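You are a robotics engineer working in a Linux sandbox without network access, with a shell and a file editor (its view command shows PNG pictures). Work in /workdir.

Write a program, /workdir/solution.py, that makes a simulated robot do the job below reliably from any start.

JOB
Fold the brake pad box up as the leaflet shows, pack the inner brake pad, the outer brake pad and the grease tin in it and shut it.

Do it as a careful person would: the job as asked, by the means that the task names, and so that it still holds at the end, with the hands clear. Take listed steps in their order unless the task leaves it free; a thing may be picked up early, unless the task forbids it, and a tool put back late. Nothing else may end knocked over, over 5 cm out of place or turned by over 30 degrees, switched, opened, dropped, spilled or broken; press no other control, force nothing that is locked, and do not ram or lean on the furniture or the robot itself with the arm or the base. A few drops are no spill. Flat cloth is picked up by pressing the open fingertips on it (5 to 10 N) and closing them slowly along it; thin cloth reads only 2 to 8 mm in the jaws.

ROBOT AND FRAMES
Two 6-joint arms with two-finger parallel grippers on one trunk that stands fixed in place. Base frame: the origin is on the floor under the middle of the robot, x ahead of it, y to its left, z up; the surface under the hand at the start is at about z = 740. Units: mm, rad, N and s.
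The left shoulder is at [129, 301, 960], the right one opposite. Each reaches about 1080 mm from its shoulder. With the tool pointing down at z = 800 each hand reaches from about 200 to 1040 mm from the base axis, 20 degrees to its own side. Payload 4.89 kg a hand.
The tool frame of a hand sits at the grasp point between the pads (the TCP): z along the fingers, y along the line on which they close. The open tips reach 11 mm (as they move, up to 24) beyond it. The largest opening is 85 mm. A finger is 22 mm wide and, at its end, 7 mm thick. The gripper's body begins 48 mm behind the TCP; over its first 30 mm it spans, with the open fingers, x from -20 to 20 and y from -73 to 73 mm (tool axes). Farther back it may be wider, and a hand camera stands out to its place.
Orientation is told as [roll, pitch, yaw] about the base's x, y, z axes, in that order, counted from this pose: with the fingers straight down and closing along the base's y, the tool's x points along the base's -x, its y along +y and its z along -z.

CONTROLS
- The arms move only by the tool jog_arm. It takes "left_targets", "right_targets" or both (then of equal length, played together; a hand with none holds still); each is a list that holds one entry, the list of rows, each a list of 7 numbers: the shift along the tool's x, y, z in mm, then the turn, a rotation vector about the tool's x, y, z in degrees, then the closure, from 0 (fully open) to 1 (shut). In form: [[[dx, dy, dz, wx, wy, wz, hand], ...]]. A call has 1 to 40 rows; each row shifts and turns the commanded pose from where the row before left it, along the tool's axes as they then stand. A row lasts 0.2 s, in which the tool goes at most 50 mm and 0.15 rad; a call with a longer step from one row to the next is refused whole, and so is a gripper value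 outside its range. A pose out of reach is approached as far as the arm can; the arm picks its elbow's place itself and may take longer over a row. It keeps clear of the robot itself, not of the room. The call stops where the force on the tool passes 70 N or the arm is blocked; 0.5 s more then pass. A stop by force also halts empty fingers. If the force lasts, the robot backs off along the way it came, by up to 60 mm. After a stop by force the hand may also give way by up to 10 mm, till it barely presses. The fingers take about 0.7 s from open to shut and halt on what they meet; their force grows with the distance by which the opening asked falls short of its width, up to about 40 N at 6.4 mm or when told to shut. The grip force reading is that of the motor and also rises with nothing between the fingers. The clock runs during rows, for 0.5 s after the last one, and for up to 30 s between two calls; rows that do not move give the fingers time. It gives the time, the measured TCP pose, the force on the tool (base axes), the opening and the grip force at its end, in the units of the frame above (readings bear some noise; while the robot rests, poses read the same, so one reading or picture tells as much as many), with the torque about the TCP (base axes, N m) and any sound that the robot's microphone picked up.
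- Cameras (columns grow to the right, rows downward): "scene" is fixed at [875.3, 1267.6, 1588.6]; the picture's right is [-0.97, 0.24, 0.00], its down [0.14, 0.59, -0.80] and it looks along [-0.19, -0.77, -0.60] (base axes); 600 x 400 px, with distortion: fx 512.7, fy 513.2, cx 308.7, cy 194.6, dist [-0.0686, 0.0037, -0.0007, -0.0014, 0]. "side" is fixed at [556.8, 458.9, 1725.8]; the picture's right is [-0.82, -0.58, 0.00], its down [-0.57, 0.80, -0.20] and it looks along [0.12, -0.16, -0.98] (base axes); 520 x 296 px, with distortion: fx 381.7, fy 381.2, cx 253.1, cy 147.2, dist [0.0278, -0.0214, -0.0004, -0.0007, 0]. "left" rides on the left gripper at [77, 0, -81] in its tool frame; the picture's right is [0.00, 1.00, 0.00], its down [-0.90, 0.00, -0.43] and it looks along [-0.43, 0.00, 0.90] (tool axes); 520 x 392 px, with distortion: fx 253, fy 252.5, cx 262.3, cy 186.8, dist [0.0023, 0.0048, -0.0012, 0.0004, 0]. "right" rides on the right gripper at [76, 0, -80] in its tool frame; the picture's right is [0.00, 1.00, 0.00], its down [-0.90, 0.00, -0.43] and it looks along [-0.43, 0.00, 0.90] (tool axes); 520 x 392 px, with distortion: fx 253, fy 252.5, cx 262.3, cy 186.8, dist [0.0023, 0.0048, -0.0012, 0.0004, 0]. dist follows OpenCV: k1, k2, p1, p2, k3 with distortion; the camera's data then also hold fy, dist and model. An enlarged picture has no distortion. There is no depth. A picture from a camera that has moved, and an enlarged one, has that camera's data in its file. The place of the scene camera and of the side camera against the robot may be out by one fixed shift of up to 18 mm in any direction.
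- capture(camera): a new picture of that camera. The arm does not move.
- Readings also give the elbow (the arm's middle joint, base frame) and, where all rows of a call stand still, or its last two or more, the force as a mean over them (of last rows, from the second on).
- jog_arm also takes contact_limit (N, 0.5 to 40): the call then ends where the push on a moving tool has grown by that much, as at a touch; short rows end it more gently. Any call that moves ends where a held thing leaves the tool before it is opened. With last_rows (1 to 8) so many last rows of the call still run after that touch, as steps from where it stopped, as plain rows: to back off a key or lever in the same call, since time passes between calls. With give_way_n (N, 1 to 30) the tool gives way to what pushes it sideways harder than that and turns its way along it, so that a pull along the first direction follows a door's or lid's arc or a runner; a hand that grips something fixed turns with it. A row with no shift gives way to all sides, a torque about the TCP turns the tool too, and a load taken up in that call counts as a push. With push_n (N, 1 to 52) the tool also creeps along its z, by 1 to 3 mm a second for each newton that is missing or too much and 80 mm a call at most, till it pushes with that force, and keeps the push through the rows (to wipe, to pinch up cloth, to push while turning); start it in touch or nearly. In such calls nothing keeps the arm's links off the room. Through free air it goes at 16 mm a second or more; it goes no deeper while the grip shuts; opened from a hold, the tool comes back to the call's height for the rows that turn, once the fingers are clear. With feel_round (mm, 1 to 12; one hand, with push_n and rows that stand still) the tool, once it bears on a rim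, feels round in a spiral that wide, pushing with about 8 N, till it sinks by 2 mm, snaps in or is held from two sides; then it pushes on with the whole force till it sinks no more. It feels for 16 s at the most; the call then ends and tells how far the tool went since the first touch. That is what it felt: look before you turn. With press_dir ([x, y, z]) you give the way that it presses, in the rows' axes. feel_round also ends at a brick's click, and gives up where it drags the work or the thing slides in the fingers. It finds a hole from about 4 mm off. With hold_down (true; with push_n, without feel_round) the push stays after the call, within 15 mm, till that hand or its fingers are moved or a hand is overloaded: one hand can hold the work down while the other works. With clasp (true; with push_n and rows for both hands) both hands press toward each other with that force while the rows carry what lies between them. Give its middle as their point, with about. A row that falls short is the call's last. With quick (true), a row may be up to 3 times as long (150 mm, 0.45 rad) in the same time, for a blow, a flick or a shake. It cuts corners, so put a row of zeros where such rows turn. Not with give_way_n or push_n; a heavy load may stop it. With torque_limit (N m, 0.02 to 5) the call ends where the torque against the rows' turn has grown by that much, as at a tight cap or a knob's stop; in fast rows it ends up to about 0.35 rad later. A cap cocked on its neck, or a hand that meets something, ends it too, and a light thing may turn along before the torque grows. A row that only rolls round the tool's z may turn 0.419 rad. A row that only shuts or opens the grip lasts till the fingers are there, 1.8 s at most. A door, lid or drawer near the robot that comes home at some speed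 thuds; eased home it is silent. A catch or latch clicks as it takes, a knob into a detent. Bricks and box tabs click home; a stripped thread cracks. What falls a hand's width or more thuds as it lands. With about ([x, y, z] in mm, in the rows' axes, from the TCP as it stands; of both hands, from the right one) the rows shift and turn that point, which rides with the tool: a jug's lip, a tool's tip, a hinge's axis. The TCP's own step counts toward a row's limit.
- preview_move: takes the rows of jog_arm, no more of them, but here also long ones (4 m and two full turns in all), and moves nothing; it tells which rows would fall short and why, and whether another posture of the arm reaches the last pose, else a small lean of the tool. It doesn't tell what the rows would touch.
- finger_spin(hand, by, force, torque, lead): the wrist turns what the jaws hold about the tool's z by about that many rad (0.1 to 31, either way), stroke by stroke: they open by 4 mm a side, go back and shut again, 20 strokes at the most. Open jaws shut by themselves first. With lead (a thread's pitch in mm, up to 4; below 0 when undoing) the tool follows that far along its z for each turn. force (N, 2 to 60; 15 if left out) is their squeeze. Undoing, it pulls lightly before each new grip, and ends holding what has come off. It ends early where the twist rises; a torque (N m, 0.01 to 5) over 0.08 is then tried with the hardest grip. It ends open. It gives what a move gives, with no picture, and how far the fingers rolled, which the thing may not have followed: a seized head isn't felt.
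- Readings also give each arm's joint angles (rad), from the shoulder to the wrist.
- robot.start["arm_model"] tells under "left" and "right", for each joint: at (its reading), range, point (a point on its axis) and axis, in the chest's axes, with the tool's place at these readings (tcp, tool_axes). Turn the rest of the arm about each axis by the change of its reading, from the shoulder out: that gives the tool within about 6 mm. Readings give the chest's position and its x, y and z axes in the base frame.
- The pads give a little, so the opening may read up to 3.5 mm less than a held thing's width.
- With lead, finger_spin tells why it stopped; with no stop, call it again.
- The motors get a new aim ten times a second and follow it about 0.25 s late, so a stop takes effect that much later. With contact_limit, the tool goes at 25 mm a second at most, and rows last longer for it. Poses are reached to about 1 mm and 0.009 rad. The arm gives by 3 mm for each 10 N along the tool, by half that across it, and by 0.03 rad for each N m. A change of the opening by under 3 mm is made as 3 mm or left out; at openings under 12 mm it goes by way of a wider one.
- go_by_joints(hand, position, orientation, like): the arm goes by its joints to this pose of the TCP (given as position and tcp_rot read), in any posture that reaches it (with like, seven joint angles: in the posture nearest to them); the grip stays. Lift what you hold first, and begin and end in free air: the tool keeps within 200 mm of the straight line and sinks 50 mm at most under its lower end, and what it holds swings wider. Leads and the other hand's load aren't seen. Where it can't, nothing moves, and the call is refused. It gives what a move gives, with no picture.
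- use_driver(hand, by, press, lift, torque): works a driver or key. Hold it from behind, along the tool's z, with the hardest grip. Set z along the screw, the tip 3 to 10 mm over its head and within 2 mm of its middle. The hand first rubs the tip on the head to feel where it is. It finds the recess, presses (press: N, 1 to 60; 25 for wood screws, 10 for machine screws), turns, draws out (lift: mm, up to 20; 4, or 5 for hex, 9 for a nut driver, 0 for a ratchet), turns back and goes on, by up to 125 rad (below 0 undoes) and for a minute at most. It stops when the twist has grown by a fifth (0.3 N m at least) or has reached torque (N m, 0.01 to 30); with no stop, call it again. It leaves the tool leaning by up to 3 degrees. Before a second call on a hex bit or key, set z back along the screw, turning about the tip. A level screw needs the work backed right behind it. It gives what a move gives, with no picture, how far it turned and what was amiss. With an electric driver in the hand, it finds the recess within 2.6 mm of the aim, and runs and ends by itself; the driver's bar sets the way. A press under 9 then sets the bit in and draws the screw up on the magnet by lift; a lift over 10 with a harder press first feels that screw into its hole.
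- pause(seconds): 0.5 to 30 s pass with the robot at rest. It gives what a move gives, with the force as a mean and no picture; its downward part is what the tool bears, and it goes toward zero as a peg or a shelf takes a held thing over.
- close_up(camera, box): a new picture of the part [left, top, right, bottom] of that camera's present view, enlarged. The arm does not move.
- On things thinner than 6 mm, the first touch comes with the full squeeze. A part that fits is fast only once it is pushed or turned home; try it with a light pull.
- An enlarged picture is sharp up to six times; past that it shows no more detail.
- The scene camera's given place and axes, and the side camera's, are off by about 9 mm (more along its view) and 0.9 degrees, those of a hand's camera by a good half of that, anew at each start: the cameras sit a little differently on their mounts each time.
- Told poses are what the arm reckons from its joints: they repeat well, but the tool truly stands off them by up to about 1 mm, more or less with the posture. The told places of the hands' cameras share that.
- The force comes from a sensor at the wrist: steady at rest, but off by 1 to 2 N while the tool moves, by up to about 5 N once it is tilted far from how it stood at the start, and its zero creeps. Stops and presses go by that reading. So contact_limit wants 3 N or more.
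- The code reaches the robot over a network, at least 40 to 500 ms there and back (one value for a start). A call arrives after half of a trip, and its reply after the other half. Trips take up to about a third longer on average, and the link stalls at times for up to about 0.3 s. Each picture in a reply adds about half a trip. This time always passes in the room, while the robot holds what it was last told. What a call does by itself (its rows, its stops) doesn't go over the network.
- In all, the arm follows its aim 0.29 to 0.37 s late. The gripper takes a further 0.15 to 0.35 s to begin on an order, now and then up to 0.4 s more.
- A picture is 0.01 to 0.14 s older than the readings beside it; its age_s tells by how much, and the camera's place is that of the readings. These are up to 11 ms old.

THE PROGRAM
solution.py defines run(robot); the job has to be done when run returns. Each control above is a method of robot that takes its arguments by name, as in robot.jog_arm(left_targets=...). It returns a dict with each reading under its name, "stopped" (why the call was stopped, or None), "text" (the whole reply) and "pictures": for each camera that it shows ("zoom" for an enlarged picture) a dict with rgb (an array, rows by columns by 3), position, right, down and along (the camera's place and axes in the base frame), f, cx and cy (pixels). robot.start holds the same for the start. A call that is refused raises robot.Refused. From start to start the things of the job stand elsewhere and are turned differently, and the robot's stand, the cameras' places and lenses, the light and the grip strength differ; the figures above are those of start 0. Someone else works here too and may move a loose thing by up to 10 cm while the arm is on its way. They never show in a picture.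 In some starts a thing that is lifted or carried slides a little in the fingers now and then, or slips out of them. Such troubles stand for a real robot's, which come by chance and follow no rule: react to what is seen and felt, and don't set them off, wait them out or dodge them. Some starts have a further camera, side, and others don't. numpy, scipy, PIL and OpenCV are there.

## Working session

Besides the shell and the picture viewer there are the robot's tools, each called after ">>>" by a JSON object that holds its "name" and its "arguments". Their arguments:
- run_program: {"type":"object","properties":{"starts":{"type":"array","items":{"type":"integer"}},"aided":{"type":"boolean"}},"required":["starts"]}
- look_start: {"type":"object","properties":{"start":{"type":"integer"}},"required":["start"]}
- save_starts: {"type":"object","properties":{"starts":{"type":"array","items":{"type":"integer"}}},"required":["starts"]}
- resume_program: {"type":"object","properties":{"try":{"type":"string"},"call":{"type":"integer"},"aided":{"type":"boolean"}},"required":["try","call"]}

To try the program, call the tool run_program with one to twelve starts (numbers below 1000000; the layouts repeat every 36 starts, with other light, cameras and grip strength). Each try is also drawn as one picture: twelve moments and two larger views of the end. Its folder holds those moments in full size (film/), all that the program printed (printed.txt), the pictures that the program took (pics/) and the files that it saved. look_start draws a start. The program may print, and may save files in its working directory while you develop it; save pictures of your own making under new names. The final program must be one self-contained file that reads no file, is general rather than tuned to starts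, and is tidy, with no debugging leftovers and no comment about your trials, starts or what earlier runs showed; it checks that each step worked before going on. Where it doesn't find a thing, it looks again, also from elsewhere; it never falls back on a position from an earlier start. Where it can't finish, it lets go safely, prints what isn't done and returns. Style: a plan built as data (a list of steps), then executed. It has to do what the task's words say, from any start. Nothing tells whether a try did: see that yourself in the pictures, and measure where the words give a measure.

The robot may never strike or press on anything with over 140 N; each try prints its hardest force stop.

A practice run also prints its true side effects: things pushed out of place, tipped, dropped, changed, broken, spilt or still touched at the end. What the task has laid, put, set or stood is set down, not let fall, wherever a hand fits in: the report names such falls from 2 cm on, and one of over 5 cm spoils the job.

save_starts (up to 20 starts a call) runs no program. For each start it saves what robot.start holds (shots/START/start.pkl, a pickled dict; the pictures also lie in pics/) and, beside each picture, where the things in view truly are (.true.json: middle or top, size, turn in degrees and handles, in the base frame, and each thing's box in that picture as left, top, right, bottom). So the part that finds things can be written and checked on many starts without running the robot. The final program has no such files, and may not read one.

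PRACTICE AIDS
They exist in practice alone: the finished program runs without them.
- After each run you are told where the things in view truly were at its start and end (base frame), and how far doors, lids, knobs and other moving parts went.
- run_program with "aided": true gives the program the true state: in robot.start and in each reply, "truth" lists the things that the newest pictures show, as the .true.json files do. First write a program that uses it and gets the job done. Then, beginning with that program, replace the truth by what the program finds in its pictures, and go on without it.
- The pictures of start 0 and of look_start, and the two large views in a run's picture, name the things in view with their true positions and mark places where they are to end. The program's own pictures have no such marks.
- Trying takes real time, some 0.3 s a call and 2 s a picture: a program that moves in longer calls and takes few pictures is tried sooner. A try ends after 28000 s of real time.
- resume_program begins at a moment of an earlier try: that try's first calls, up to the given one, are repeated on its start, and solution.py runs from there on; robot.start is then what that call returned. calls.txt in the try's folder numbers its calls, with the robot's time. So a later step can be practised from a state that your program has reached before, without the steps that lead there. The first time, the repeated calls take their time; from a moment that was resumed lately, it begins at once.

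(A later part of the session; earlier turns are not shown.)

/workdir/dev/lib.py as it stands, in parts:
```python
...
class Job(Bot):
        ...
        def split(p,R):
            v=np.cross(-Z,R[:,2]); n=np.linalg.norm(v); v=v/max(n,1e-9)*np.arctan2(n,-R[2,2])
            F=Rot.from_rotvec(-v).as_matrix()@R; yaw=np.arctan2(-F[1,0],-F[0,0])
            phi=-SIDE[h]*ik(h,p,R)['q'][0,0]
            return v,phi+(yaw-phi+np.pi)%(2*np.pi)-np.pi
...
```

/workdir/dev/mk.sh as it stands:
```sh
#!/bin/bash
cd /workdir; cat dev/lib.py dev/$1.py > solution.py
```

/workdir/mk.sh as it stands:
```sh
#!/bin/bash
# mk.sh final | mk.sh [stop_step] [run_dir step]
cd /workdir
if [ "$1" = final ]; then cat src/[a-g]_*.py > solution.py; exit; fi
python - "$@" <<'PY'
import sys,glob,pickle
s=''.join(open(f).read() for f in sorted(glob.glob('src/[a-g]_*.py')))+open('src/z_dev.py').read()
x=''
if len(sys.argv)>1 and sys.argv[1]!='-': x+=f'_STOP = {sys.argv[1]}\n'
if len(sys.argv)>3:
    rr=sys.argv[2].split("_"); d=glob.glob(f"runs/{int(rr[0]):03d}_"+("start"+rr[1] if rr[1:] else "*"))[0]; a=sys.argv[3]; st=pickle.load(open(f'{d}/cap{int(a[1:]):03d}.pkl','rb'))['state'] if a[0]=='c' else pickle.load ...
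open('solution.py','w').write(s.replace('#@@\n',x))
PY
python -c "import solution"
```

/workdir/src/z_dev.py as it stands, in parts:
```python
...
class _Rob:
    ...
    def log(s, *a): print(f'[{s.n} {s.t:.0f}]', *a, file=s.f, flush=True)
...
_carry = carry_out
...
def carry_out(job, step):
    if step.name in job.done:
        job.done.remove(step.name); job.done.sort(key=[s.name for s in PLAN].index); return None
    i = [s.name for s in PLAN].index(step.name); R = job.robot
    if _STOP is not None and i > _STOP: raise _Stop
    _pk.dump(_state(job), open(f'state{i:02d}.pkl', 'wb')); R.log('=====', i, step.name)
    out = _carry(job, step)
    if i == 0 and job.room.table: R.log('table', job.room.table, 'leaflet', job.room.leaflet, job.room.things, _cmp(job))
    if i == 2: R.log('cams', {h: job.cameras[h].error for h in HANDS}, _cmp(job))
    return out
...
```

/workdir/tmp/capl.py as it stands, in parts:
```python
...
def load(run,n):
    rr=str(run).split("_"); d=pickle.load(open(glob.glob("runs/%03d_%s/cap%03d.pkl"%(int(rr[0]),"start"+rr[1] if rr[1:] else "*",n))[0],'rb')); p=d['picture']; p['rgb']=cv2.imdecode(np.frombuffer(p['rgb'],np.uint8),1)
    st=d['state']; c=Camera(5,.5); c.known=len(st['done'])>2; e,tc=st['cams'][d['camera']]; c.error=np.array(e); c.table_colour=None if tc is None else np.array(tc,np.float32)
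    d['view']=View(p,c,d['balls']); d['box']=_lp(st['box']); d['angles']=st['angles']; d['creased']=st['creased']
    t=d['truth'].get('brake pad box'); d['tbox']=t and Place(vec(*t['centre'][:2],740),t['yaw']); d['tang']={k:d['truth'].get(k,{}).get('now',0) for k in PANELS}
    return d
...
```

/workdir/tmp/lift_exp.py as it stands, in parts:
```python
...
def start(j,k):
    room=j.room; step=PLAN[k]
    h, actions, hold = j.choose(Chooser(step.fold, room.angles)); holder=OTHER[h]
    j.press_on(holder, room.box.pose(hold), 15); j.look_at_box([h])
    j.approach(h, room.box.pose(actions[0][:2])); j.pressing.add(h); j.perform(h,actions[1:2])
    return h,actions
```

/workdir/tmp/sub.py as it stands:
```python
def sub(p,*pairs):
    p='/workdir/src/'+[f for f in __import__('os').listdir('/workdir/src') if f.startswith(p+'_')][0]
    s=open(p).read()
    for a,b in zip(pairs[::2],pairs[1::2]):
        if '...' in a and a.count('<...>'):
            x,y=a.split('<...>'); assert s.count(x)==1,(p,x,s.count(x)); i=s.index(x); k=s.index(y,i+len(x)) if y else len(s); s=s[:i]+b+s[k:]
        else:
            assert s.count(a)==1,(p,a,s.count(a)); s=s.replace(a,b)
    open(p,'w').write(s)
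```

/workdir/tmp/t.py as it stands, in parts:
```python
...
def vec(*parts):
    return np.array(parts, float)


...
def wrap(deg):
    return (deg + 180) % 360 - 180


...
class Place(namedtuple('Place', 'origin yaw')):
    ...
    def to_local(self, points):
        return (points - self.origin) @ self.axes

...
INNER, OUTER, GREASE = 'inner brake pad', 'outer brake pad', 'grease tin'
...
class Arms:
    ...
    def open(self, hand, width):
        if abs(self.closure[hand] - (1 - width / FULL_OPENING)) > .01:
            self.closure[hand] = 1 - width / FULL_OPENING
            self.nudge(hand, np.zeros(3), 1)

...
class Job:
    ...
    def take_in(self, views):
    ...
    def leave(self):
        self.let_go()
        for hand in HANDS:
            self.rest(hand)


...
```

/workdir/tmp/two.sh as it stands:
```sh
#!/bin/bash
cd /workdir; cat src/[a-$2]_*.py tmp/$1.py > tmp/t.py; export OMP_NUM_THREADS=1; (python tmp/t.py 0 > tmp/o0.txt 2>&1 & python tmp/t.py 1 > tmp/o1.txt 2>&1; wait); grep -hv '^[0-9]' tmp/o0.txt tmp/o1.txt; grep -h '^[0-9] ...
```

```bash
cd /workdir; cat src/d_folds.py
```

```text
# ---------------------------------------------------------------- how each fold is made
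# A fold is a list of actions in the box frame. One hand works, the other holds the box down.

NO_PUSH = np.zeros(3)
Move = namedtuple('Move', 'tip R step push', defaults=(8, NO_PUSH))   # push: force put on the card there
Feel = namedtuple('Feel', 'push along')     # settle on that force; the touch tells where the card is
Press = namedtuple('Press', 'push low high seconds')    # settle on that force at a height within these
Brace = namedtuple('Brace', 'push')         # the holding hand's force from here on
Sweep = namedtuple('Sweep', 'moves')        # moves that give up if something jams
Lift = namedtuple('Lift', 'moves rise rest out hold')   # grip an edge and rise, till it stays on the finger
Shove = namedtuple('Shove', 'end')          # push the inner wall's foot forward till the tip is at this y
Seat = namedtuple('Seat', 'moves')          # repeat till the tabs are heard to click home
Dwell = namedtuple('Dwell', 'seconds')
Fold = namedtuple('Fold', 'facings actions spots stages')


def either_way(out):
    return [tool(out), tool(-out)]


def raise_edge(hinge, out, length, R, forces=((36, 20), (52, 10)), top=52, clear=6, angle=0):
    """Lift a panel that lies flat, or nearly, by pressing a finger's side on its free edge and swinging up.

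    forces are pairs of an angle and the force along the panel there.
    """
    def beside(reach, z):
        return hinge + out * (reach + FINGER) + z * Z

    def swung(t):
        push = -np.interp(t, *zip(*forces)) * (cos(t) * out + sin(t) * Z) - 3 * Z
        return Move(beside(length * cos(t), length * (sin(t) - sin(angle))), R, 4, push)
    edge, squeeze, start = length * cos(angle), -forces[0][1] * out - 4 * Z, Move(beside(length + clear, 12), R)
    first = [start, Move(beside(length + clear, 3), R, 5), Move(beside(length + clear, 0), R, 1.5, -4 * Z),
             Feel(-4 * Z, Z), Move(beside(length + clear, .8), R), Move(beside(edge, .8), R, 4),
             Move(beside(edge, 0), R, 1.5, -8 * Z), Feel(-8 * Z, Z),
             Move(beside(edge, 0), R, 2, squeeze), Feel(squeeze, None)]
    check = max(forces[0][0], 20)
    rise, rest = ([swung(t) for t in np.arange(*span, 2)] for span in ((angle, check + 1), (check + 2, top + 1)))
    away = Move(beside(length + 8, length * sin(top) - 4), R)
    return [start, Brace(5 * out - 45 * Z), Lift(first, rise, rest + [Dwell(1.5), away], out, forces[-1][1] / 2)]


def push_over(hinge, out, length, R, end, radius):
    """Push a panel that stands off the table on to the angle end."""
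    def behind(t):
        if t < 90:
            reach, z = length * cos(t) + 1.5 * sin(t), max(2, (radius + 1.5) * sin(t) - (90 - t) / 4)
        else:
            reach, z = radius * cos(t) + 1.5 * sin(t), 1.5 + radius * sin(t) - 1.5 * cos(t)
        return Move(hinge + out * (reach + FINGER) + z * Z, R, 6)
    return [Move(hinge + out * (length + 8 + FINGER) + 3 * Z, R)] + [behind(t) for t in range(10, end + 1, 5)]


def side_fold(s):
    """Card springs back, so the side is creased far past upright."""
    hinge, out = 91.5 * s * X, s * X

    def actions(R, angles):
        lift = raise_edge(hinge, out, 43, R) if angles[SIDE_NAME[s] + 'side'] < 7 else []
        press = -23 * Z - 5 * out
        return lift + push_over(hinge, out, 43, R, 150, 33) + [
            Move(hinge - 20 * out + 13 * Z, R, 3, press), Press(press, 6, 20, 6),
            Move(hinge - 19 * out + 20 * Z, R), Move(hinge + 2 * out + 36 * Z, R), Move(hinge + 25 * out + 45 * Z, R)]
    return Fold(either_way(out), actions, [(-s * x, y) for x in (40, 20) for y in (0, -35, 35)],
                [{SIDE_NAME[s] + 'side': t} for t in (90, 160)])


def ear_fold(s):
    """Swing in both ears of a side, then stand the side upright again."""
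    def actions(R, angles):
        done = [Move(vec(s * 130, 0, 62), R), Brace(-30 * Z)]
        for e, ear in ((-1, 'front ear'), (1, 'back ear')):
            def behind(t, z=None):
                ahead, back = e * cos(t) * Y - s * sin(t) * X, e * sin(t) * Y + s * cos(t) * X
                z = np.interp(t, (50, 95), (7, 24)) if z is None else z
                offset = 35 * ahead + (1.5 + FINGER * abs(cos(t)) + 10 * abs(sin(t))) * back
                return Move(vec(s * 91.5, e * 70.7, z) + offset, R, 12)
            if angles[SIDE_NAME[s] + ear] < 70:
                done += [behind(-85, 62), behind(-85), Sweep([behind(t) for t in range(-80, 161, 10)]), Dwell(1.5),
                         behind(135), behind(110), behind(110, 62)]
        return done + [Move(vec(s * x, 0, z), R, step) for x, z, step in (
            (126, 62, 20), (126, 28, 12), (108, 28, 8), (101, 28, 2), (101, 28, 2), (120, 28, 4), (120, 62, 12))]
    return Fold(either_way(s * X), actions, [(-s * x, y) for x in (40, 20) for y in (0, -25, 25)], [{}])


def front_fold():
    """Roll the wall top and the inner wall over the ears and seat the tabs in their slots."""
    def roll(R):
        return [Move(vec(0, -183, 30), R), Move(vec(0, -183, 5), R)] + [Move(vec(0, y, z), R, 3) for y, z in (
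            (-182, 1), (-173, 1), (-167, 8), (-161, 14), (-151, 24), (-136, 38), (-121, 50), (-106, 59), (-89, 63),
            (-73, 62), (-61, 57), (-52, 50), (-33, 38), (-32, 30), (-32, 4.5))]

    def roll_again(R):
        """Creases that have been folded once are soft: a leant finger's corner draws the wall along."""
        return [Move(vec(0, -150, 30), R), Brace(-30 * Z)] + push_over(-74 * Y, -Y, 47, R, 90, 38)[1:] + [
            Move(vec(0, y + FINGER * cos(lean), z + FINGER * sin(lean)), tool(R[:, 0], -Y, lean), 3)
            for y, z, lean in ((-95, 33, 28), (-92, 39, 28), (-84, 42.5, 28), (-76, 45, 28), (-67, 44.5, 28), (-61, 42, 24),
                               (-56, 38, 16), (-51, 32, 8), (-46, 24, 0), (-43, 15, 0), (-43, 4.5, 0))]

    def actions(R, angles):
        bent = angles['front wall'] + angles['wall top'] + angles['inner wall']
        done = raise_edge(-117 * Y, -Y, 47, R, ((8, 17), (28, 6)), 56) if bent < 12 else []
        done += roll(R) if bent < 75 else roll_again(R)
        stroke = [Move(vec(0, y, z), R, 1.5, vec(0, -ahead, up)) for y, z, ahead, up in (
            (-50, 9, 12, 6), (-52, 15, 12, 5), (-54.4, 16.6, 19, 3), (-54.7, 15.5, 24, -12), (-54.7, 9.3, 24, -14))]
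        return done + [Brace(10 * Y - 48 * Z), Shove(-47), Seat(stroke + [Dwell(.5)]),
                       Move(vec(0, -48, 9), R, 3), Brace(-30 * Z), Move(vec(0, -44, 60), R),
                       Move(vec(0, -70, 58), R), Move(vec(0, -70, 46), R, 3, -22 * Z), Press(-22 * Z, 43, 49.5, 2),
                       Move(vec(0, -70, 62), R, 4)]
    return Fold(either_way(-Y), actions, [(x, 40) for x in (0, -20, 20, -40, 40)], [{}])


def wing_fold(s):
    """Crease the wing flat, then ease it back to just past upright so that it slips inside the side."""
    hinge, out = vec(87 * s, 200, 0), s * X

    def actions(R, angles):
        lift = raise_edge(hinge, out, 34.7, R) if angles[SIDE_NAME[s] + 'wing'] < 7 else []
        return lift + push_over(hinge, out, 34.7, R, 150, 25.5) + [
            Move(hinge - 20 * out + 14 * Z, R, 3), Move(hinge - 20 * out + 6.5 * Z, R, 3, -14 * Z),
            Press(-14 * Z, 5, 12, 6)] + [Move(hinge + x * out + z * Z, R, step) for x, z, step in (
                (-20, 14, 8), (0, 30, 8), (20, 46, 8), (-30, 46, 15), (-30, 25, 8), (-16, 25, 3), (-16, 25, 3),
                (-28, 25, 4), (-28, 50, 12))]
    return Fold(either_way(out), actions, [(-s * x, y) for x in (40, 20) for y in (190, 160, 220)],
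                [{SIDE_NAME[s] + 'wing': t} for t in (90, 170)])


def flap_fold():
    """The flap is left springy: its press on the front wall is what keeps the lid shut."""
    def actions(R, angles):
        lift = raise_edge(255 * Y, Y, 34.5, R) if angles['flap'] < 7 else []
        return lift + push_over(255 * Y, Y, 34.5, R, 115, 26) + [Move(vec(0, 305, 32), R, 10)]
    return Fold(either_way(Y), actions, [(x, y) for x in (0, -30, 30) for y in (150, 175)], [{'flap': 110}])


def lid_lift():
    """Crease the lid on the back wall, which opens a gap under it."""
    def actions(R, angles):
        lift = raise_edge(117 * Y, Y, 139.5, R, ((2, 11), (22, 8)), 58, 26, np.clip(angles['lid'], 0, 12))
        return lift + [Move(vec(0, 300, 115), R, 12)]
    return Fold(either_way(Y), actions, [(x, -30) for x in (0, -35, 35)], [{'lid': 56}])


def lid_root(wall):
    return vec(0, 74 + 43 * cos(wall), 1.5 + 43 * sin(wall))


def on_lid(wall, lid, radius, offset=1.5):
    """The point outside the lid at this distance from its crease."""
    t = wall + lid
    return lid_root(wall) + radius * vec(0, cos(t), sin(t)) + offset * vec(0, sin(t), -cos(t))


def back_fold():
    """A leant finger slips under the lid's side edge and swings it up with the back wall."""
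    def actions(R, angles):
        s, gap = np.sign(R[0, 0]), max(angles['lid'] + 2 * angles['back wall'], 15)

        def corner(x, y, z, step=5):
            return Move(vec(s * x, y, max(z, 13.5)) + FINGER * R[:, 0], R, step)

        def under(wall, lid, depth):
            t = wall + lid
            _, y, z = on_lid(wall, lid, radius, 1.5 + 13 * sin(t) + max(depth * 1.43 * cos(t), 4 * cos(t)))
            return corner(87 - depth, y, z)
        radius = np.clip(19 / np.tan(np.radians(min(gap, 30))), 40, 80)
        y = 130 + radius
        return [corner(108, y, 45), Brace(-25 * Z), corner(104, y, 13.5), corner(79, y, 13.5)] + [
            under(*k) for k in ((5, 25, 9), (12, 27, 10), (22, 30, 11), (34, 33, 12), (46, 36, 13), (57, 38, 14),
                                (66, 40, 14))] + [Dwell(5)] + [
            under(*k, 14) for k in ((55, 34), (42, 28), (30, 24))] + [corner(125, 165, 50, 10)]
    return Fold([tool(s * X, s * X, 35) for s in (-1, 1)], actions, [(x, -35) for x in (0, -35, 35)],
                [{'back wall': wall, 'lid': 40} for wall in (30, 68)])


def lid_finger(wall, lid, radius, lean):
    R = tool(Y, Y, lean)
    return Move(on_lid(wall, lid, radius) + FINGER * R[:, 0], R, 4)


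def flap_finger(y, z, lean=9):
    R = tool(-Y, -Y, lean)
    return Move(vec(0, y, z) + FINGER * R[:, 0], R, 8)


# Shutting: one finger swings the lid over while the other backs the box, then both tuck the flap in.
# The finger starts high on the lid, so that the gripper's body stays above the flap.
LID_WAIT = Move(vec(0, 255, 72), tool(Y, Y, 12))
LID_SWING = [lid_finger(60, 40, 70, 20)._replace(step=5)] + [lid_finger(*k) for k in (
    (64, 39, 48, 25), (70, 35, 30, 25), (78, 33, 30, 25), (88, 34, 31, 25),
    (89, 36, 50, 24), (90, 42, 64, 22), (90, 55, 68, 20), (90, 66, 70, 18))]
LID_TUCK = [lid_finger(90, lid, 70 + (lid - 66) / 7, 18)
            for lid in (66, 66, 66, 66, 66, 66, 66, 66, 67, 68.5, 70, 71.5, 73, 75, 77, 79, 80.5, 81, 81)]
FLAP_TUCK = [flap_finger(*k) for k in (
    (-84, 80), (-81, 76), (-79, 71.5), (-76.5, 67), (-73.5, 62.5), (-70, 58.5), (-66, 55), (-63, 52), (-61.5, 50),
    (-61, 49), (-61, 49), (-61, 49), (-61, 49), (-61, 49), (-61, 49), (-61, 49), (-62.5, 49), (-70, 49.5), (-90, 52))]
FLAP_WAIT = flap_finger(-118, 62)
BACKSTOP = [flap_finger(-98, 28, 26), flap_finger(-77, 26, 26)]
FLAP_REACH = [flap_finger(-102, 30, 26), flap_finger(-104, 80), flap_finger(-90, 82)]
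LID_PRESS = [lid_finger(90, 86, 74, 14), lid_finger(90, 88.7, 75, 12)]
```

```bash
cd /workdir; ls shots | sort -n | tr '\n' ' '; python - <<'EOF'
import pickle,glob
print([int(f.split('/')[1]) for f in glob.glob('shots/*/start.pkl') if 'side' not in pickle.load(open(f,'rb'))['pictures']])
EOF
ls tmp/*.py | tr '\n' ' '; ls *.png *.md 2>/dev/null; df -h . | tail -1
```

```text
0 1 2 3 4 5 6 7 8 9 10 11 12 13 14 15 16 17 18 19 20 21 22 23 24 25 26 27 28 29 30 31 32 33 34 35 []
tmp/capl.py tmp/col.py tmp/dbg3.py tmp/dry.py tmp/dry_d.py tmp/e.py tmp/e1.py tmp/e2.py tmp/e3.py tmp/e4.py tmp/e5.py tmp/e6.py tmp/front_exp.py tmp/geo.py tmp/lay.py tmp/lift_exp.py tmp/ov.py tmp/p1.py tmp/p2.py tmp/p3.py tmp/q.py tmp/rect.py tmp/seetest.py tmp/sil.py tmp/sub.py tmp/t.py tmp/t1.py tmp/t2.py tmp/top.py tmp/v1.py tmp/v2.py tmp/v3.py tmp/v4.py tmp/v5.py NOTES.md
/dev/vda        252G  4.1G   78G   6% /
```

>>> {"name": "save_starts", "arguments": {"starts": [1000,1001,1002,1003,1004,1005,1006,1007,1008,1009,1010,1011,1012,1013,1014,1015,1016,1017,1018,1019]}}

```text
shots/1000: start.pkl, pics/000_scene.true.json, pics/000_right.true.json, pics/000_left.true.json, pics/000_side.true.json
shots/1001: start.pkl, pics/000_scene.true.json, pics/000_right.true.json, pics/000_left.true.json, pics/000_side.true.json
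shots/1002: start.pkl, pics/000_scene.true.json, pics/000_right.true.json, pics/000_left.true.json, pics/000_side.true.json
shots/1003: start.pkl, pics/000_scene.true.json, pics/000_right.true.json, pics/000_left.true.json, pics/000_side.true.json
shots/1004: start.pkl, pics/000_scene.true.json, pics/000_right.true.json, pics/000_left.true.json, pics/000_side.true.json
shots/1005: start.pkl, pics/000_scene.true.json, pics/000_right.true.json, pics/000_left.true.json, pics/000_side.true.json
shots/1006: start.pkl, pics/000_scene.true.json, pics/000_right.true.json, pics/000_left.true.json, pics/000_side.true.json
shots/1007: start.pkl, pics/000_scene.true.json, pics/000_right.true.json, pics/000_left.true.json, pics/000_side.true.json
shots/1008: start.pkl, pics/000_scene.true.json, pics/000_right.true.json, pics/000_left.true.json, pics/000_side.true.json
shots/1009: start.pkl, pics/000_scene.true.json, pics/000_right.true.json, pics/000_left.true.json, pics/000_side.true.json
shots/1010: start.pkl, pics/000_scene.true.json, pics/000_right.true.json, pics/000_left.true.json, pics/000_side.true.json
shots/1011: start.pkl, pics/000_scene.true.json, pics/000_right.true.json, pics/000_left.true.json, pics/000_side.true.json
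shots/1012: start.pkl, pics/000_scene.true.json, pics/000_right.true.json, pics/000_left.true.json, pics/000_side.true.json
shots/1013: start.pkl, pics/000_scene.true.json, pics/000_right.true.json, pics/000_left.true.json, pics/000_side.true.json
shots/1014: start.pkl, pics/000_scene.true.json, pics/000_right.true.json, pics/000_left.true.json, pics/000_side.true.json
shots/1015: start.pkl, pics/000_scene.true.json, pics/000_right.true.json, pics/000_left.true.json, pics/000_side.true.json
shots/1016: start.pkl, pics/000_scene.true.json, pics/000_right.true.json, pics/000_left.true.json, pics/000_side.true.json
shots/1017: start.pkl, pics/000_scene.true.json, pics/000_right.true.json, pics/000_left.true.json, pics/000_side.true.json
shots/1018: start.pkl, pics/000_scene.true.json, pics/000_right.true.json, pics/000_left.true.json, pics/000_side.true.json
shots/1019: start.pkl, pics/000_scene.true.json, pics/000_right.true.json, pics/000_left.true.json, pics/000_side.true.json
```

```bash
cd /workdir; cat > tmp/surv.py <<'EOF'
import pickle,sys,time,json,glob
np.set_printoptions(suppress=True,precision=0)
class Fake:
    def __init__(s,st): s.start=st
    def capture(s,camera): return s.start
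import os
NS=[int(a) for a in os.environ['NS'].split()]
for n in NS[int(sys.argv[1])::2]:
    st=pickle.load(open(f'shots/{n}/start.pkl','rb')); T={}
    for f in glob.glob(f'shots/{n}/pics/*.true.json'):
        d=json.load(open(f)); d=d if isinstance(d,list) else d.get('things',d)
        for t in d: T[t['name']]=t
    out=f'{n}'
    for drop in (0,1):
        s=dict(st); s['pictures']={k:v for k,v in st['pictures'].items() if not(drop and k=='side')}
        j=Job(Fake(s))
        ok=j.take_in({k:j.capture(k) for k in j.cameras}); r=j.room
        if r.box is None: out+=' | NOBOX'; continue
        b=T['brake pad box']; e=np.linalg.norm(r.box.origin[:2]-b['centre'][:2]); out+=f" | {'ok' if ok else 'MISS'} box {e:.0f}/{wrap(r.box.yaw-b['yaw']):.0f}"
        pads=[T[k]['centre'][:2] for k in (INNER,OUTER) if k in T]
        out+=' pads '+','.join(f"{min(np.linalg.norm(r.things[k].origin[:2]-p) for p in pads):.0f}" if k in r.things else '-' for k in (INNER,OUTER))
        out+=' tin '+(f"{np.linalg.norm(r.things[GREASE].origin[:2]-T[GREASE]['centre'][:2]):.0f}" if GREASE in r.things and GREASE in T else '-')
        if 'box leaflet' in T: l=T['box leaflet']; out+=f" lf {r.leaflet.to_local(vec(*l['centre']))[:2]} {wrap(r.leaflet.yaw-l['yaw']):.0f}"
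        out+=f" tb {r.table.origin[:2]} {r.table.yaw%180:.0f}"*(1-drop)
    print(out,flush=True)
EOF
NS="$(seq 1000 1019)" tmp/two.sh surv g
```

```text
1000 | ok box 3/-1 pads 3,3 tin 3 tb [ 730. -243.] 0 | ok box 3/-1 pads 3,3 tin 3
1001 | ok box 3/0 pads 18,17 tin 11 tb [782. 157.] 46 | ok box 3/0 pads 18,17 tin 11
1002 | ok box 9/0 pads 9,8 tin 9 lf [-0. 92.] -1 tb [746. 264.] 46 | ok box 9/0 pads 9,8 tin 9 lf [-0. 92.] -1
1003 | ok box 4/-0 pads 11,14 tin 16 lf [13. 97.] -0 tb [ 730. -288.] 0 | ok box 4/-0 pads 11,14 tin 16 lf [13. 97.] -0
1004 | ok box 4/0 pads 4,4 tin 5 tb [792. 236.] 44 | ok box 4/0 pads 4,4 tin 5
1005 | ok box 7/0 pads 1,5 tin 3 tb [823. 197.] 44 | ok box 7/0 pads 1,5 tin 3
1006 | ok box 5/-0 pads 7,4 tin 9 tb [789. 161.] 46 | ok box 5/-0 pads 7,4 tin 9
1007 | ok box 4/-0 pads 4,7 tin 3 tb [754. 200.] 44 | ok box 4/-0 pads 4,7 tin 3
1008 | ok box 2/0 pads 4,5 tin 5 tb [789. 311.] 45 | ok box 2/0 pads 4,4 tin 5
1009 | ok box 5/-1 pads 8,7 tin 7 lf [11. 97.] 0 tb [751. 205.] 46 | ok box 5/-1 pads 8,7 tin 7 lf [11. 97.] 0
1010 | ok box 7/0 pads 10,11 tin 6 tb [814. 196.] 46 | ok box 7/0 pads 10,11 tin 6
1011 | ok box 6/-1 pads 3,7 tin 9 tb [888.  58.] 46 | ok box 6/-1 pads 3,7 tin 9
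1012 | ok box 11/-0 pads 18,11 tin 9 tb [786. 168.] 47 | ok box 11/-0 pads 18,11 tin 9
1013 | ok box 1/-0 pads 15,22 tin 16 lf [ 16. 114.] 2 tb [ 726. -284.] 0 | ok box 1/-0 pads 15,22 tin 16 lf [ 16. 114.] 2
1014 | ok box 3/-0 pads 15,13 tin 11 lf [  8. 107.] -0 tb [ 728. -232.] 0 | ok box 3/0 pads 15,13 tin 11 lf [  8. 103.] -0
1015 | ok box 9/0 pads 11,16 tin 9 tb [781. 165.] 46 | ok box 9/0 pads 11,16 tin 9
1016 | ok box 2/0 pads 11,9 tin 5 tb [752. 273.] 45 | ok box 2/0 pads 11,9 tin 5
1017 | ok box 5/-1 pads 9,5 tin 9 lf [ 2. 84.] -1 tb [ 706. -242.] 178 | ok box 5/-1 pads 9,5 tin 9 lf [ 2. 84.] -1
1018 | ok box 5/-1 pads 3,7 tin 3 lf [ 4. 96.] -1 tb [ 722. -243.] 180 | ok box 5/-1 pads 3,7 tin 3 lf [-5. 92.] -0
1019 | ok box 7/0 pads 9,8 tin 7 lf [ 9. 96.] -2 tb [752. 277.] 46 | ok box 7/0 pads 9,8 tin 7 lf [ 9. 96.] -2
```

```bash
cd /workdir/tmp; python - <<'EOF'
from sub import sub
sub('g','''        except (Trouble, job.robot.Refused) as trouble:
            reason, troubled''','''        except Exception as trouble:
            reason, troubled''','''    with contextlib.suppress(Trouble, robot.Refused):
        job.leave()''','''    with contextlib.suppress(Trouble, robot.Refused):
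        job.leave()''')
EOF
cd /workdir; python - <<'EOF'
p='src/z_dev.py'; s=open(p).read()
s=s.replace('''    out = _carry(job, step)
''','''    def do(job):
        try: _do(job)
        except Trouble: raise
        except Exception: R.log('BUG', _tb.format_exc()); print('BUG', _tb.format_exc()[-500:]); raise
    _do = step.do
    out = _carry(job, step._replace(do=do))
''')
open(p,'w').write(s)
EOF
./mk.sh
```

```text
(no output)
```

>>> {"name": "run_program", "arguments": {"starts": [36,37,38,40,41,42,46,47,48,59,62,68], "aided": true}}

```text
start 36: the program ran to its end; ended at 1446 s after 542 calls; force stops 0; side effects: none; picture: runs/085_start36/film.png
truly, at the start (base frame, mm): brake pad box middle [580.0, 357.0, 741.0], turned 125.0 degrees; inner brake pad middle [867.0, 470.0, 749.0], turned -142.0 degrees; brake pad box inside top [579.0, 356.0, 743.0], turned 125.0 degrees; outer brake pad middle [796.0, 250.0, 749.0], turned 107.0 degrees; grease tin middle [669.0, 193.0, 749.0], turned 86.0 degrees; brake pad box right front ear middle [595.0, 505.0, 741.0], turned to -0.0 degrees (shut 90.0, open 0.0); brake pad box left lid wing middle [485.0, 164.0, 741.0], turned to 0.0 degrees (shut 90.0, open 0.0); brake pad box right side middle [515.0, 449.0, 741.0], turned to 0.0 degrees (shut 90.0, open 0.0); brake pad box left back ear middle [567.0, 210.0, 741.0], turned to 0.0 degrees (shut 90.0, open 0.0); brake pad box right back ear middle [438.0, 395.0, 741.0], turned to 0.0 degrees (shut 90.0, open 0.0); brake pad box left side middle [645.0, 264.0, 741.0], turned to 0.0 degrees (shut 90.0, open 0.0); brake pad box lid middle [428.0, 250.0, 741.0], turned to 0.0 degrees (shut 90.0, open 0.0); brake pad box lid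 flap middle [357.0, 200.0, 741.0], turned to 0.0 degrees (shut 90.0, open 0.0); brake pad box front wall middle [659.0, 412.0, 741.0], turned to -0.0 degrees (shut 90.0, open 0.0); brake pad box back wall middle [502.0, 302.0, 741.0], turned to -0.0 degrees (shut 90.0, open 0.0); brake pad box wall top middle [679.0, 426.0, 741.0], turned to -0.0 degrees (shut 90.0, open 0.0)
truly, at the end (base frame, mm): brake pad box middle [580.0, 92.0, 741.0], turned 103.0 degrees; inner brake pad middle [587.0, 45.0, 752.0], turned -167.0 degrees; brake pad box inside top [579.0, 92.0, 743.0], turned 103.0 degrees; outer brake pad middle [565.0, 139.0, 752.0], turned 13.0 degrees; grease tin middle [578.0, 92.0, 752.0], turned 99.0 degrees
truly, parts that move: brake pad box right front ear turns from 90 (shut) to 0 (open) degrees: -0 at the start, -78.9 to 157.2 on the way, 89.6 at the end; brake pad box left lid wing turns from 90 (shut) to 0 (open) degrees: 0 at the start, 0 to 172 on the way, 94 at the end; brake pad box right side turns from 90 (shut) to 0 (open) degrees: 0 at the start, 0 to 161.2 on the way, 90.8 at the end; brake pad box left back ear turns from 90 (shut) to 0 (open) degrees: 0 at the start, -78.9 to 156.4 on the way, 89.4 at the end; brake pad box right back ear turns from 90 (shut) to 0 (open) degrees: 0 at the start, -78.9 to 158 on the way, 89.4 at the end; brake pad box left side turns from 90 (shut) to 0 (open) degrees: 0 at the start, -0.2 to 161.1 on the way, 91.4 at the end; brake pad box lid turns from 90 (shut) to 0 (open) degrees: 0 at the start, -0.2 to 93.7 on the way, 93.7 at the end; brake pad box lid flap turns from 90 (shut) to 0 (open) degrees: 0 at the start, 0 to 95.8 on the way, 85.8 at the end
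slide the blank within reach: stopped in row 6 (left hand): the force on the tool changed by as much as was asked; the commanded pose now lies on the row's line, as far along as the tool got
The box is folded, packed and shut.

start 37: the program ran to its end; ended at 1304 s after 476 calls; force stops 0; side effects: none; picture: runs/085_start37/film.png
truly, at the start (base frame, mm): brake pad box middle [713.0, 437.0, 741.0], turned 129.0 degrees; inner brake pad middle [930.0, 314.0, 749.0], turned -122.0 degrees; brake pad box inside top [712.0, 436.0, 743.0], turned 129.0 degrees; outer brake pad middle [779.0, 231.0, 749.0], turned 35.0 degrees; grease tin middle [715.0, 106.0, 749.0], turned 31.0 degrees; brake pad box right back ear middle [568.0, 465.0, 741.0], turned to 0.0 degrees (shut 90.0, open 0.0); brake pad box right side middle [643.0, 525.0, 741.0], turned to 0.0 degrees (shut 90.0, open 0.0); brake pad box right lid wing middle [501.0, 399.0, 741.0], turned to 0.0 degrees (shut 90.0, open 0.0); brake pad box back wall middle [639.0, 377.0, 741.0], turned to -0.0 degrees (shut 90.0, open 0.0); brake pad box right front ear middle [719.0, 586.0, 741.0], turned to -0.0 degrees (shut 90.0, open 0.0); brake pad box lid middle [568.0, 320.0, 741.0], turned to 0.0 degrees (shut 90.0, open 0.0); brake pad box front wall middle [788.0, 497.0, 741.0], turned to -0.0 degrees (shut 90.0, open 0.0); brake pad box left lid wing middle [630.0, 238.0, 741.0], turned to 0.0 degrees (shut 90.0, open 0.0); box leaflet middle [871.0, 25.0, 873.0], turned -135.0 degrees; brake pad box wall top middle [807.0, 512.0, 741.0], turned to -0.0 degrees (shut 90.0, open 0.0); brake pad box inner wall middle [827.0, 527.0, 741.0], turned to 0.0 degrees (shut 90.0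, open 0.0)
truly, at the end (base frame, mm): brake pad box middle [615.0, 194.0, 741.0], turned 126.0 degrees; inner brake pad middle [641.0, 151.0, 752.0], turned -144.0 degrees; brake pad box inside top [613.0, 193.0, 743.0], turned 126.0 degrees; outer brake pad middle [583.0, 230.0, 752.0], turned 36.0 degrees; grease tin middle [611.0, 191.0, 752.0], turned 69.0 degrees; brake pad box right lid wing middle [561.0, 261.0, 768.0], turned to 93.6 degrees (shut 90.0, open 0.0); brake pad box right side middle [562.0, 268.0, 763.0], turned to 91.4 degrees (shut 90.0, open 0.0); brake pad box right back ear middle [518.0, 207.0, 762.0], turned to 89.4 degrees (shut 90.0, open 0.0)
truly, parts that move: brake pad box right back ear turns from 90 (shut) to 0 (open) degrees: 0 at the start, -76.7 to 156.3 on the way, 89.4 at the end; brake pad box right side turns from 90 (shut) to 0 (open) degrees: 0 at the start, 0 to 160.1 on the way, 91.4 at the end; brake pad box right lid wing turns from 90 (shut) to 0 (open) degrees: 0 at the start, 0 to 172 on the way, 93.6 at the end; brake pad box back wall turns from 90 (shut) to 0 (open) degrees: -0 at the start, -0.3 to 90.6 on the way, 87.1 at the end; brake pad box right front ear turns from 90 (shut) to 0 (open) degrees: -0 at the start, -76.7 to 157.1 on the way, 89.6 at the end; brake pad box lid turns from 90 (shut) to 0 (open) degrees: 0 at the start, -0.2 to 93.2 on the way, 93.2 at the end; brake pad box front wall turns from 90 (shut) to 0 (open) degrees: -0 at the start, -0.1 to 90.6 on the way, 89.3 at the end; brake pad box left lid wing turns from 90 (shut) to 0 (open) degrees: 0 at the start, 0 to 172 on the way, 95.2 at the end
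The box is folded, packed and shut.

start 38: the program ran to its end; ended at 1509 s after 568 calls; force stops 0; side effects: none; picture: runs/085_start38/film.png
truly, at the start (base frame, mm): brake pad box middle [721.0, 379.0, 741.0], turned 106.0 degrees; inner brake pad middle [1062.0, 388.0, 749.0], turned -43.0 degrees; brake pad box inside top [720.0, 378.0, 743.0], turned 106.0 degrees; outer brake pad middle [833.0, 136.0, 749.0], turned 174.0 degrees; grease tin middle [697.0, 88.0, 749.0], turned -129.0 degrees; brake pad box right back ear middle [599.0, 460.0, 741.0], turned to 0.0 degrees (shut 90.0, open 0.0); brake pad box right lid wing middle [511.0, 425.0, 741.0], turned to 0.0 degrees (shut 90.0, open 0.0); brake pad box right side middle [690.0, 487.0, 741.0], turned to 0.0 degrees (shut 90.0, open 0.0); brake pad box back wall middle [630.0, 352.0, 741.0], turned to -0.0 degrees (shut 90.0, open 0.0); brake pad box lid middle [543.0, 327.0, 741.0], turned to -0.0 degrees (shut 90.0, open 0.0); brake pad box lid flap middle [460.0, 302.0, 741.0], turned to 0.0 degrees (shut 90.0, open 0.0); brake pad box right front ear middle [784.0, 515.0, 741.0], turned to -0.0 degrees (shut 90.0, open 0.0); brake pad box left lid wing middle [569.0, 227.0, 741.0], turned to 0.0 degrees (shut 90.0, open 0.0); brake pad box left back ear middle [662.0, 244.0, 741.0], turned to 0.0 degrees (shut 90.0, open 0.0); brake pad box front wall middle [813.0, 405.0, 741.0], turned to -0.0 degrees (shut 90.0, open 0.0); brake pad box left side middle [753.0, 270.0, 741.0], turned to 0.0 degrees (shut 90.0, open 0.0)
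truly, at the end (base frame, mm): brake pad box middle [556.0, 18.0, 741.0], turned 97.0 degrees; inner brake pad middle [560.0, -32.0, 752.0], turned 6.0 degrees; brake pad box inside top [554.0, 18.0, 743.0], turned 97.0 degrees; outer brake pad middle [549.0, 65.0, 752.0], turned -173.0 degrees; grease tin middle [554.0, 20.0, 752.0], turned -125.0 degrees
truly, parts that move: brake pad box right back ear turns from 90 (shut) to 0 (open) degrees: 0 at the start, -78.9 to 155.3 on the way, 89.4 at the end; brake pad box right lid wing turns from 90 (shut) to 0 (open) degrees: 0 at the start, 0 to 172 on the way, 94.8 at the end; brake pad box right side turns from 90 (shut) to 0 (open) degrees: 0 at the start, 0 to 161 on the way, 91.3 at the end; brake pad box back wall turns from 90 (shut) to 0 (open) degrees: -0 at the start, -0.3 to 90.6 on the way, 87.2 at the end; brake pad box lid turns from 90 (shut) to 0 (open) degrees: -0 at the start, -0.2 to 94 on the way, 94 at the end; brake pad box lid flap turns from 90 (shut) to 0 (open) degrees: 0 at the start, 0 to 95.5 on the way, 85.5 at the end; brake pad box right front ear turns from 90 (shut) to 0 (open) degrees: -0 at the start, -78.9 to 155.8 on the way, 89.6 at the end; brake pad box left lid wing turns from 90 (shut) to 0 (open) degrees: 0 at the start, 0 to 172 on the way, 93.7 at the end
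The box is folded, packed and shut.

start 40: the program ran to its end; ended at 1091 s after 419 calls; force stops 0; side effects: none; picture: runs/085_start40/film.png
truly, at the start (base frame, mm): brake pad box middle [597.0, 137.0, 741.0], turned -7.0 degrees; inner brake pad middle [951.0, 353.0, 749.0], turned 51.0 degrees; brake pad box inside top [597.0, 138.0, 743.0], turned -7.0 degrees; outer brake pad middle [870.0, 158.0, 749.0], turned 98.0 degrees; grease tin middle [806.0, 88.0, 749.0], turned 138.0 degrees; brake pad box inner wall middle [578.0, -7.0, 741.0], turned to 0.0 degrees (shut 90.0, open 0.0); brake pad box right front ear middle [696.0, 25.0, 741.0], turned to -0.0 degrees (shut 90.0, open 0.0); brake pad box lid flap middle [632.0, 407.0, 741.0], turned to 0.0 degrees (shut 90.0, open 0.0); brake pad box wall top middle [581.0, 17.0, 741.0], turned to -0.0 degrees (shut 90.0, open 0.0); brake pad box front wall middle [585.0, 42.0, 741.0], turned to -0.0 degrees (shut 90.0, open 0.0); brake pad box left lid wing middle [519.0, 338.0, 741.0], turned to 0.0 degrees (shut 90.0, open 0.0); brake pad box lid middle [621.0, 321.0, 741.0], turned to 0.0 degrees (shut 90.0, open 0.0); brake pad box right side middle [709.0, 122.0, 741.0], turned to 0.0 degrees (shut 90.0, open 0.0); brake pad box left front ear middle [472.0, 54.0, 741.0], turned to -0.0 degrees (shut 90.0, open 0.0); box leaflet middle [962.0, -5.0, 873.0], turned -135.0 degrees; brake pad box right lid wing middle [724.0, 311.0, 741.0], turned to 0.0 degrees (shut 90.0, open 0.0)
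truly, at the end (base frame, mm): brake pad box middle [565.0, 41.0, 741.0], turned -10.0 degrees; inner brake pad middle [517.0, 53.0, 752.0], turned 80.0 degrees; brake pad box inside top [565.0, 43.0, 743.0], turned -10.0 degrees; outer brake pad middle [615.0, 35.0, 752.0], turned 80.0 degrees; grease tin middle [566.0, 45.0, 752.0], turned 128.0 degrees
truly, parts that move: brake pad box inner wall turns from 90 (shut) to 0 (open) degrees: 0 at the start, 0 to 98.8 on the way, 91.2 at the end; brake pad box right front ear turns from 90 (shut) to 0 (open) degrees: -0 at the start, -78.9 to 156.3 on the way, 89.6 at the end; brake pad box lid flap turns from 90 (shut) to 0 (open) degrees: 0 at the start, 0 to 95.7 on the way, 85.7 at the end; brake pad box wall top turns from 90 (shut) to 0 (open) degrees: -0 at the start, -0 to 99 on the way, 87.8 at the end; brake pad box front wall turns from 90 (shut) to 0 (open) degrees: -0 at the start, -0.1 to 90.6 on the way, 89.3 at the end; brake pad box left lid wing turns from 90 (shut) to 0 (open) degrees: 0 at the start, 0 to 172 on the way, 93.8 at the end; brake pad box lid turns from 90 (shut) to 0 (open) degrees: 0 at the start, -0.2 to 93.8 on the way, 93.8 at the end; brake pad box right side turns from 90 (shut) to 0 (open) degrees: 0 at the start, 0 to 161.4 on the way, 91 at the end
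The box is folded, packed and shut.

start 41: the program ran to its end; ended at 1334 s after 508 calls; force stops 0; side effects: none; picture: runs/085_start41/film.png
truly, at the start (base frame, mm): brake pad box middle [679.0, -114.0, 741.0], turned 95.0 degrees; inner brake pad middle [1067.0, -221.0, 749.0], turned -16.0 degrees; brake pad box inside top [677.0, -115.0, 743.0], turned 95.0 degrees; outer brake pad middle [831.0, -358.0, 749.0], turned 57.0 degrees; grease tin middle [668.0, -373.0, 749.0], turned 80.0 degrees; brake pad box right back ear middle [575.0, -10.0, 741.0], turned to 0.0 degrees (shut 90.0, open 0.0); brake pad box right side middle [670.0, -2.0, 741.0], turned to 0.0 degrees (shut 90.0, open 0.0); brake pad box right lid wing middle [482.0, -27.0, 741.0], turned to 0.0 degrees (shut 90.0, open 0.0); brake pad box back wall middle [583.0, -122.0, 741.0], turned to -0.0 degrees (shut 90.0, open 0.0); brake pad box right front ear middle [767.0, 6.0, 741.0], turned to -0.0 degrees (shut 90.0, open 0.0); brake pad box left lid wing middle [499.0, -232.0, 741.0], turned to 0.0 degrees (shut 90.0, open 0.0); brake pad box lid middle [493.0, -129.0, 741.0], turned to 0.0 degrees (shut 90.0, open 0.0); brake pad box front wall middle [774.0, -107.0, 741.0], turned to -0.0 degrees (shut 90.0, open 0.0); brake pad box left back ear middle [593.0, -235.0, 741.0], turned to 0.0 degrees (shut 90.0, open 0.0); brake pad box wall top middle [799.0, -105.0, 741.0], turned to -0.0 degrees (shut 90.0, open 0.0); brake pad box inner wall middle [824.0, -103.0, 741.0], turned to 0.0 degrees (shut 90.0, open 0.0)
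truly, at the end (base frame, mm): brake pad box middle [655.0, -124.0, 741.0], turned 123.0 degrees; inner brake pad middle [679.0, -166.0, 752.0], turned 33.0 degrees; brake pad box inside top [653.0, -125.0, 743.0], turned 123.0 degrees; outer brake pad middle [627.0, -85.0, 752.0], turned 32.0 degrees; grease tin middle [655.0, -128.0, 752.0], turned 83.0 degrees; brake pad box left back ear middle [631.0, -218.0, 763.0], turned to 89.4 degrees (shut 90.0, open 0.0); brake pad box back wall middle [591.0, -164.0, 763.0], turned to 87.2 degrees (shut 90.0, open 0.0)
truly, parts that move: brake pad box right back ear turns from 90 (shut) to 0 (open) degrees: 0 at the start, -78.5 to 156.5 on the way, 89.4 at the end; brake pad box right side turns from 90 (shut) to 0 (open) degrees: 0 at the start, -0.1 to 160.7 on the way, 91.5 at the end; brake pad box right lid wing turns from 90 (shut) to 0 (open) degrees: 0 at the start, 0 to 172 on the way, 93.4 at the end; brake pad box back wall turns from 90 (shut) to 0 (open) degrees: -0 at the start, -0.3 to 90.6 on the way, 87.2 at the end; brake pad box right front ear turns from 90 (shut) to 0 (open) degrees: -0 at the start, -78.6 to 155.9 on the way, 89.6 at the end; brake pad box left lid wing turns from 90 (shut) to 0 (open) degrees: 0 at the start, 0 to 172 on the way, 94.5 at the end; brake pad box lid turns from 90 (shut) to 0 (open) degrees: 0 at the start, -0.2 to 94.3 on the way, 94.3 at the end; brake pad box front wall turns from 90 (shut) to 0 (open) degrees: -0 at the start, -0.1 to 90.6 on the way, 89.3 at the end
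The box is folded, packed and shut.

start 42: the program ran to its end; ended at 1285 s after 468 calls; force stops 0; side effects: none; picture: runs/085_start42/film.png
truly, at the start (base frame, mm): brake pad box middle [650.0, -99.0, 741.0], turned -81.0 degrees; inner brake pad middle [996.0, -307.0, 749.0], turned 31.0 degrees; brake pad box inside top [652.0, -98.0, 743.0], turned -81.0 degrees; outer brake pad middle [835.0, -263.0, 749.0], turned 79.0 degrees; grease tin middle [492.0, -323.0, 749.0], turned 84.0 degrees; box leaflet middle [727.0, -484.0, 873.0], turned 180.0 degrees; brake pad box left side middle [632.0, 13.0, 741.0], turned to 0.0 degrees (shut 90.0, open 0.0); brake pad box left front ear middle [535.0, -3.0, 741.0], turned to -0.0 degrees (shut 90.0, open 0.0); brake pad box left back ear middle [726.0, 28.0, 741.0], turned to 0.0 degrees (shut 90.0, open 0.0); brake pad box right front ear middle [572.0, -226.0, 741.0], turned to -0.0 degrees (shut 90.0, open 0.0); brake pad box front wall middle [556.0, -114.0, 741.0], turned to -0.0 degrees (shut 90.0, open 0.0); brake pad box wall top middle [531.0, -118.0, 741.0], turned to -0.0 degrees (shut 90.0, open 0.0); brake pad box inner wall middle [507.0, -122.0, 741.0], turned to 0.0 degrees (shut 90.0, open 0.0); brake pad box back wall middle [745.0, -83.0, 741.0], turned to -0.0 degrees (shut 90.0, open 0.0); brake pad box left lid wing middle [820.0, 34.0, 741.0], turned to 0.0 degrees (shut 90.0, open 0.0); brake pad box right side middle [669.0, -210.0, 741.0], turned to 0.0 degrees (shut 90.0, open 0.0)
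truly, at the end (base frame, mm): brake pad box middle [485.0, -109.0, 741.0], turned -83.0 degrees; inner brake pad middle [482.0, -60.0, 752.0], turned 8.0 degrees; brake pad box inside top [487.0, -109.0, 743.0], turned -83.0 degrees; outer brake pad middle [498.0, -158.0, 752.0], turned 7.0 degrees; grease tin middle [488.0, -106.0, 752.0], turned 91.0 degrees; brake pad box right front ear middle [423.0, -182.0, 763.0], turned to 89.6 degrees (shut 90.0, open 0.0); brake pad box right side middle [496.0, -200.0, 763.0], turned to 90.7 degrees (shut 90.0, open 0.0); brake pad box right lid wing middle [501.0, -194.0, 765.0], turned to 94.1 degrees (shut 90.0, open 0.0); brake pad box wall top middle [414.0, -118.0, 785.0], turned to 88.5 degrees (shut 90.0, open 0.0); brake pad box front wall middle [411.0, -119.0, 763.0], turned to 89.3 degrees (shut 90.0, open 0.0); brake pad box inner wall middle [418.0, -118.0, 764.0], turned to 90.6 degrees (shut 90.0, open 0.0); brake pad box lid flap middle [423.0, -117.0, 761.0], turned to 84.3 degrees (shut 90.0, open 0.0); brake pad box lid middle [492.0, -108.0, 781.0], turned to 95.2 degrees (shut 90.0, open 0.0); brake pad box right back ear middle [564.0, -167.0, 763.0], turned to 89.4 degrees (shut 90.0, open 0.0)
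truly, parts that move: brake pad box left side turns from 90 (shut) to 0 (open) degrees: 0 at the start, 0 to 161 on the way, 91.2 at the end; brake pad box left front ear turns from 90 (shut) to 0 (open) degrees: -0 at the start, -78.9 to 155.9 on the way, 89.6 at the end; brake pad box left back ear turns from 90 (shut) to 0 (open) degrees: 0 at the start, -78.9 to 157.2 on the way, 89.4 at the end; brake pad box right front ear turns from 90 (shut) to 0 (open) degrees: -0 at the start, -78.9 to 157.2 on the way, 89.6 at the end; brake pad box front wall turns from 90 (shut) to 0 (open) degrees: -0 at the start, -0.1 to 90.6 on the way, 89.3 at the end; brake pad box wall top turns from 90 (shut) to 0 (open) degrees: -0 at the start, -0 to 99.1 on the way, 88.5 at the end; brake pad box inner wall turns from 90 (shut) to 0 (open) degrees: 0 at the start, -0.1 to 99 on the way, 90.6 at the end; brake pad box back wall turns from 90 (shut) to 0 (open) degrees: -0 at the start, -0.3 to 90.6 on the way, 87.2 at the end
The box is folded, packed and shut.

start 46: the program ran to its end; ended at 1203 s after 465 calls; force stops 1, the hardest at 74 N; side effects: none; picture: runs/085_start46/film.png
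truly, at the start (base frame, mm): brake pad box middle [724.0, -54.0, 741.0], turned 91.0 degrees; inner brake pad middle [916.0, -284.0, 749.0], turned -2.0 degrees; brake pad box inside top [722.0, -54.0, 743.0], turned 91.0 degrees; outer brake pad middle [705.0, -301.0, 749.0], turned -43.0 degrees; grease tin middle [577.0, -296.0, 749.0], turned 173.0 degrees; brake pad box right lid wing middle [532.0, 45.0, 741.0], turned to 0.0 degrees (shut 90.0, open 0.0); brake pad box right back ear middle [626.0, 56.0, 741.0], turned to 0.0 degrees (shut 90.0, open 0.0); brake pad box lid middle [537.0, -59.0, 741.0], turned to 0.0 degrees (shut 90.0, open 0.0); brake pad box right side middle [721.0, 59.0, 741.0], turned to 0.0 degrees (shut 90.0, open 0.0); brake pad box back wall middle [628.0, -56.0, 741.0], turned to -0.0 degrees (shut 90.0, open 0.0); brake pad box lid flap middle [451.0, -61.0, 741.0], turned to 0.0 degrees (shut 90.0, open 0.0); brake pad box left lid wing middle [537.0, -162.0, 741.0], turned to 0.0 degrees (shut 90.0, open 0.0); box leaflet middle [727.0, -484.0, 873.0], turned 180.0 degrees; brake pad box left back ear middle [631.0, -169.0, 741.0], turned to 0.0 degrees (shut 90.0, open 0.0); brake pad box right front ear middle [819.0, 61.0, 741.0], turned to -0.0 degrees (shut 90.0, open 0.0); brake pad box front wall middle [819.0, -52.0, 741.0], turned to -0.0 degrees (shut 90.0, open 0.0)
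truly, at the end (base frame, mm): brake pad box middle [623.0, -77.0, 741.0], turned 103.0 degrees; inner brake pad middle [916.0, -284.0, 749.0], turned -2.0 degrees; brake pad box inside top [621.0, -77.0, 743.0], turned 103.0 degrees; outer brake pad middle [705.0, -301.0, 749.0], turned -43.0 degrees; grease tin middle [416.0, -346.0, 749.0], turned 173.0 degrees; brake pad box left lid wing middle [461.0, -219.0, 742.0], turned to 0.1 degrees (shut 90.0, open 0.0); brake pad box left back ear middle [574.0, -196.0, 771.0], turned to 84.6 degrees (shut 90.0, open 0.0); brake pad box lid flap middle [357.0, -136.0, 742.0], turned to 0.1 degrees (shut 90.0, open 0.0); brake pad box lid middle [441.0, -117.0, 742.0], turned to -0.2 degrees (shut 90.0, open 0.0)
truly, parts that move: brake pad box right lid wing turns from 90 (shut) to 0 (open) degrees: 0 at the start, 0 to 0.2 on the way, 0.1 at the end; brake pad box right back ear turns from 90 (shut) to 0 (open) degrees: 0 at the start, -78.9 to 156.6 on the way, 86.4 at the end; brake pad box lid turns from 90 (shut) to 0 (open) degrees: 0 at the start, -0.4 to 0.1 on the way, -0.2 at the end; brake pad box right side turns from 90 (shut) to 0 (open) degrees: 0 at the start, 0 to 160.9 on the way, 16 at the end; brake pad box back wall turns from 90 (shut) to 0 (open) degrees: -0 at the start, -0.1 to 5.7 on the way, 0.2 at the end; brake pad box lid flap turns from 90 (shut) to 0 (open) degrees: 0 at the start, 0 to 0.2 on the way, 0.1 at the end; brake pad box left lid wing turns from 90 (shut) to 0 (open) degrees: 0 at the start, 0 to 0.2 on the way, 0.1 at the end; brake pad box left back ear turns from 90 (shut) to 0 (open) degrees: 0 at the start, -78.9 to 156.1 on the way, 84.6 at the end
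fold up the front wall and roll it over the ears: the inner wall has slipped from the finger
fold up the front wall and roll it over the ears: the inner wall has slipped from the finger
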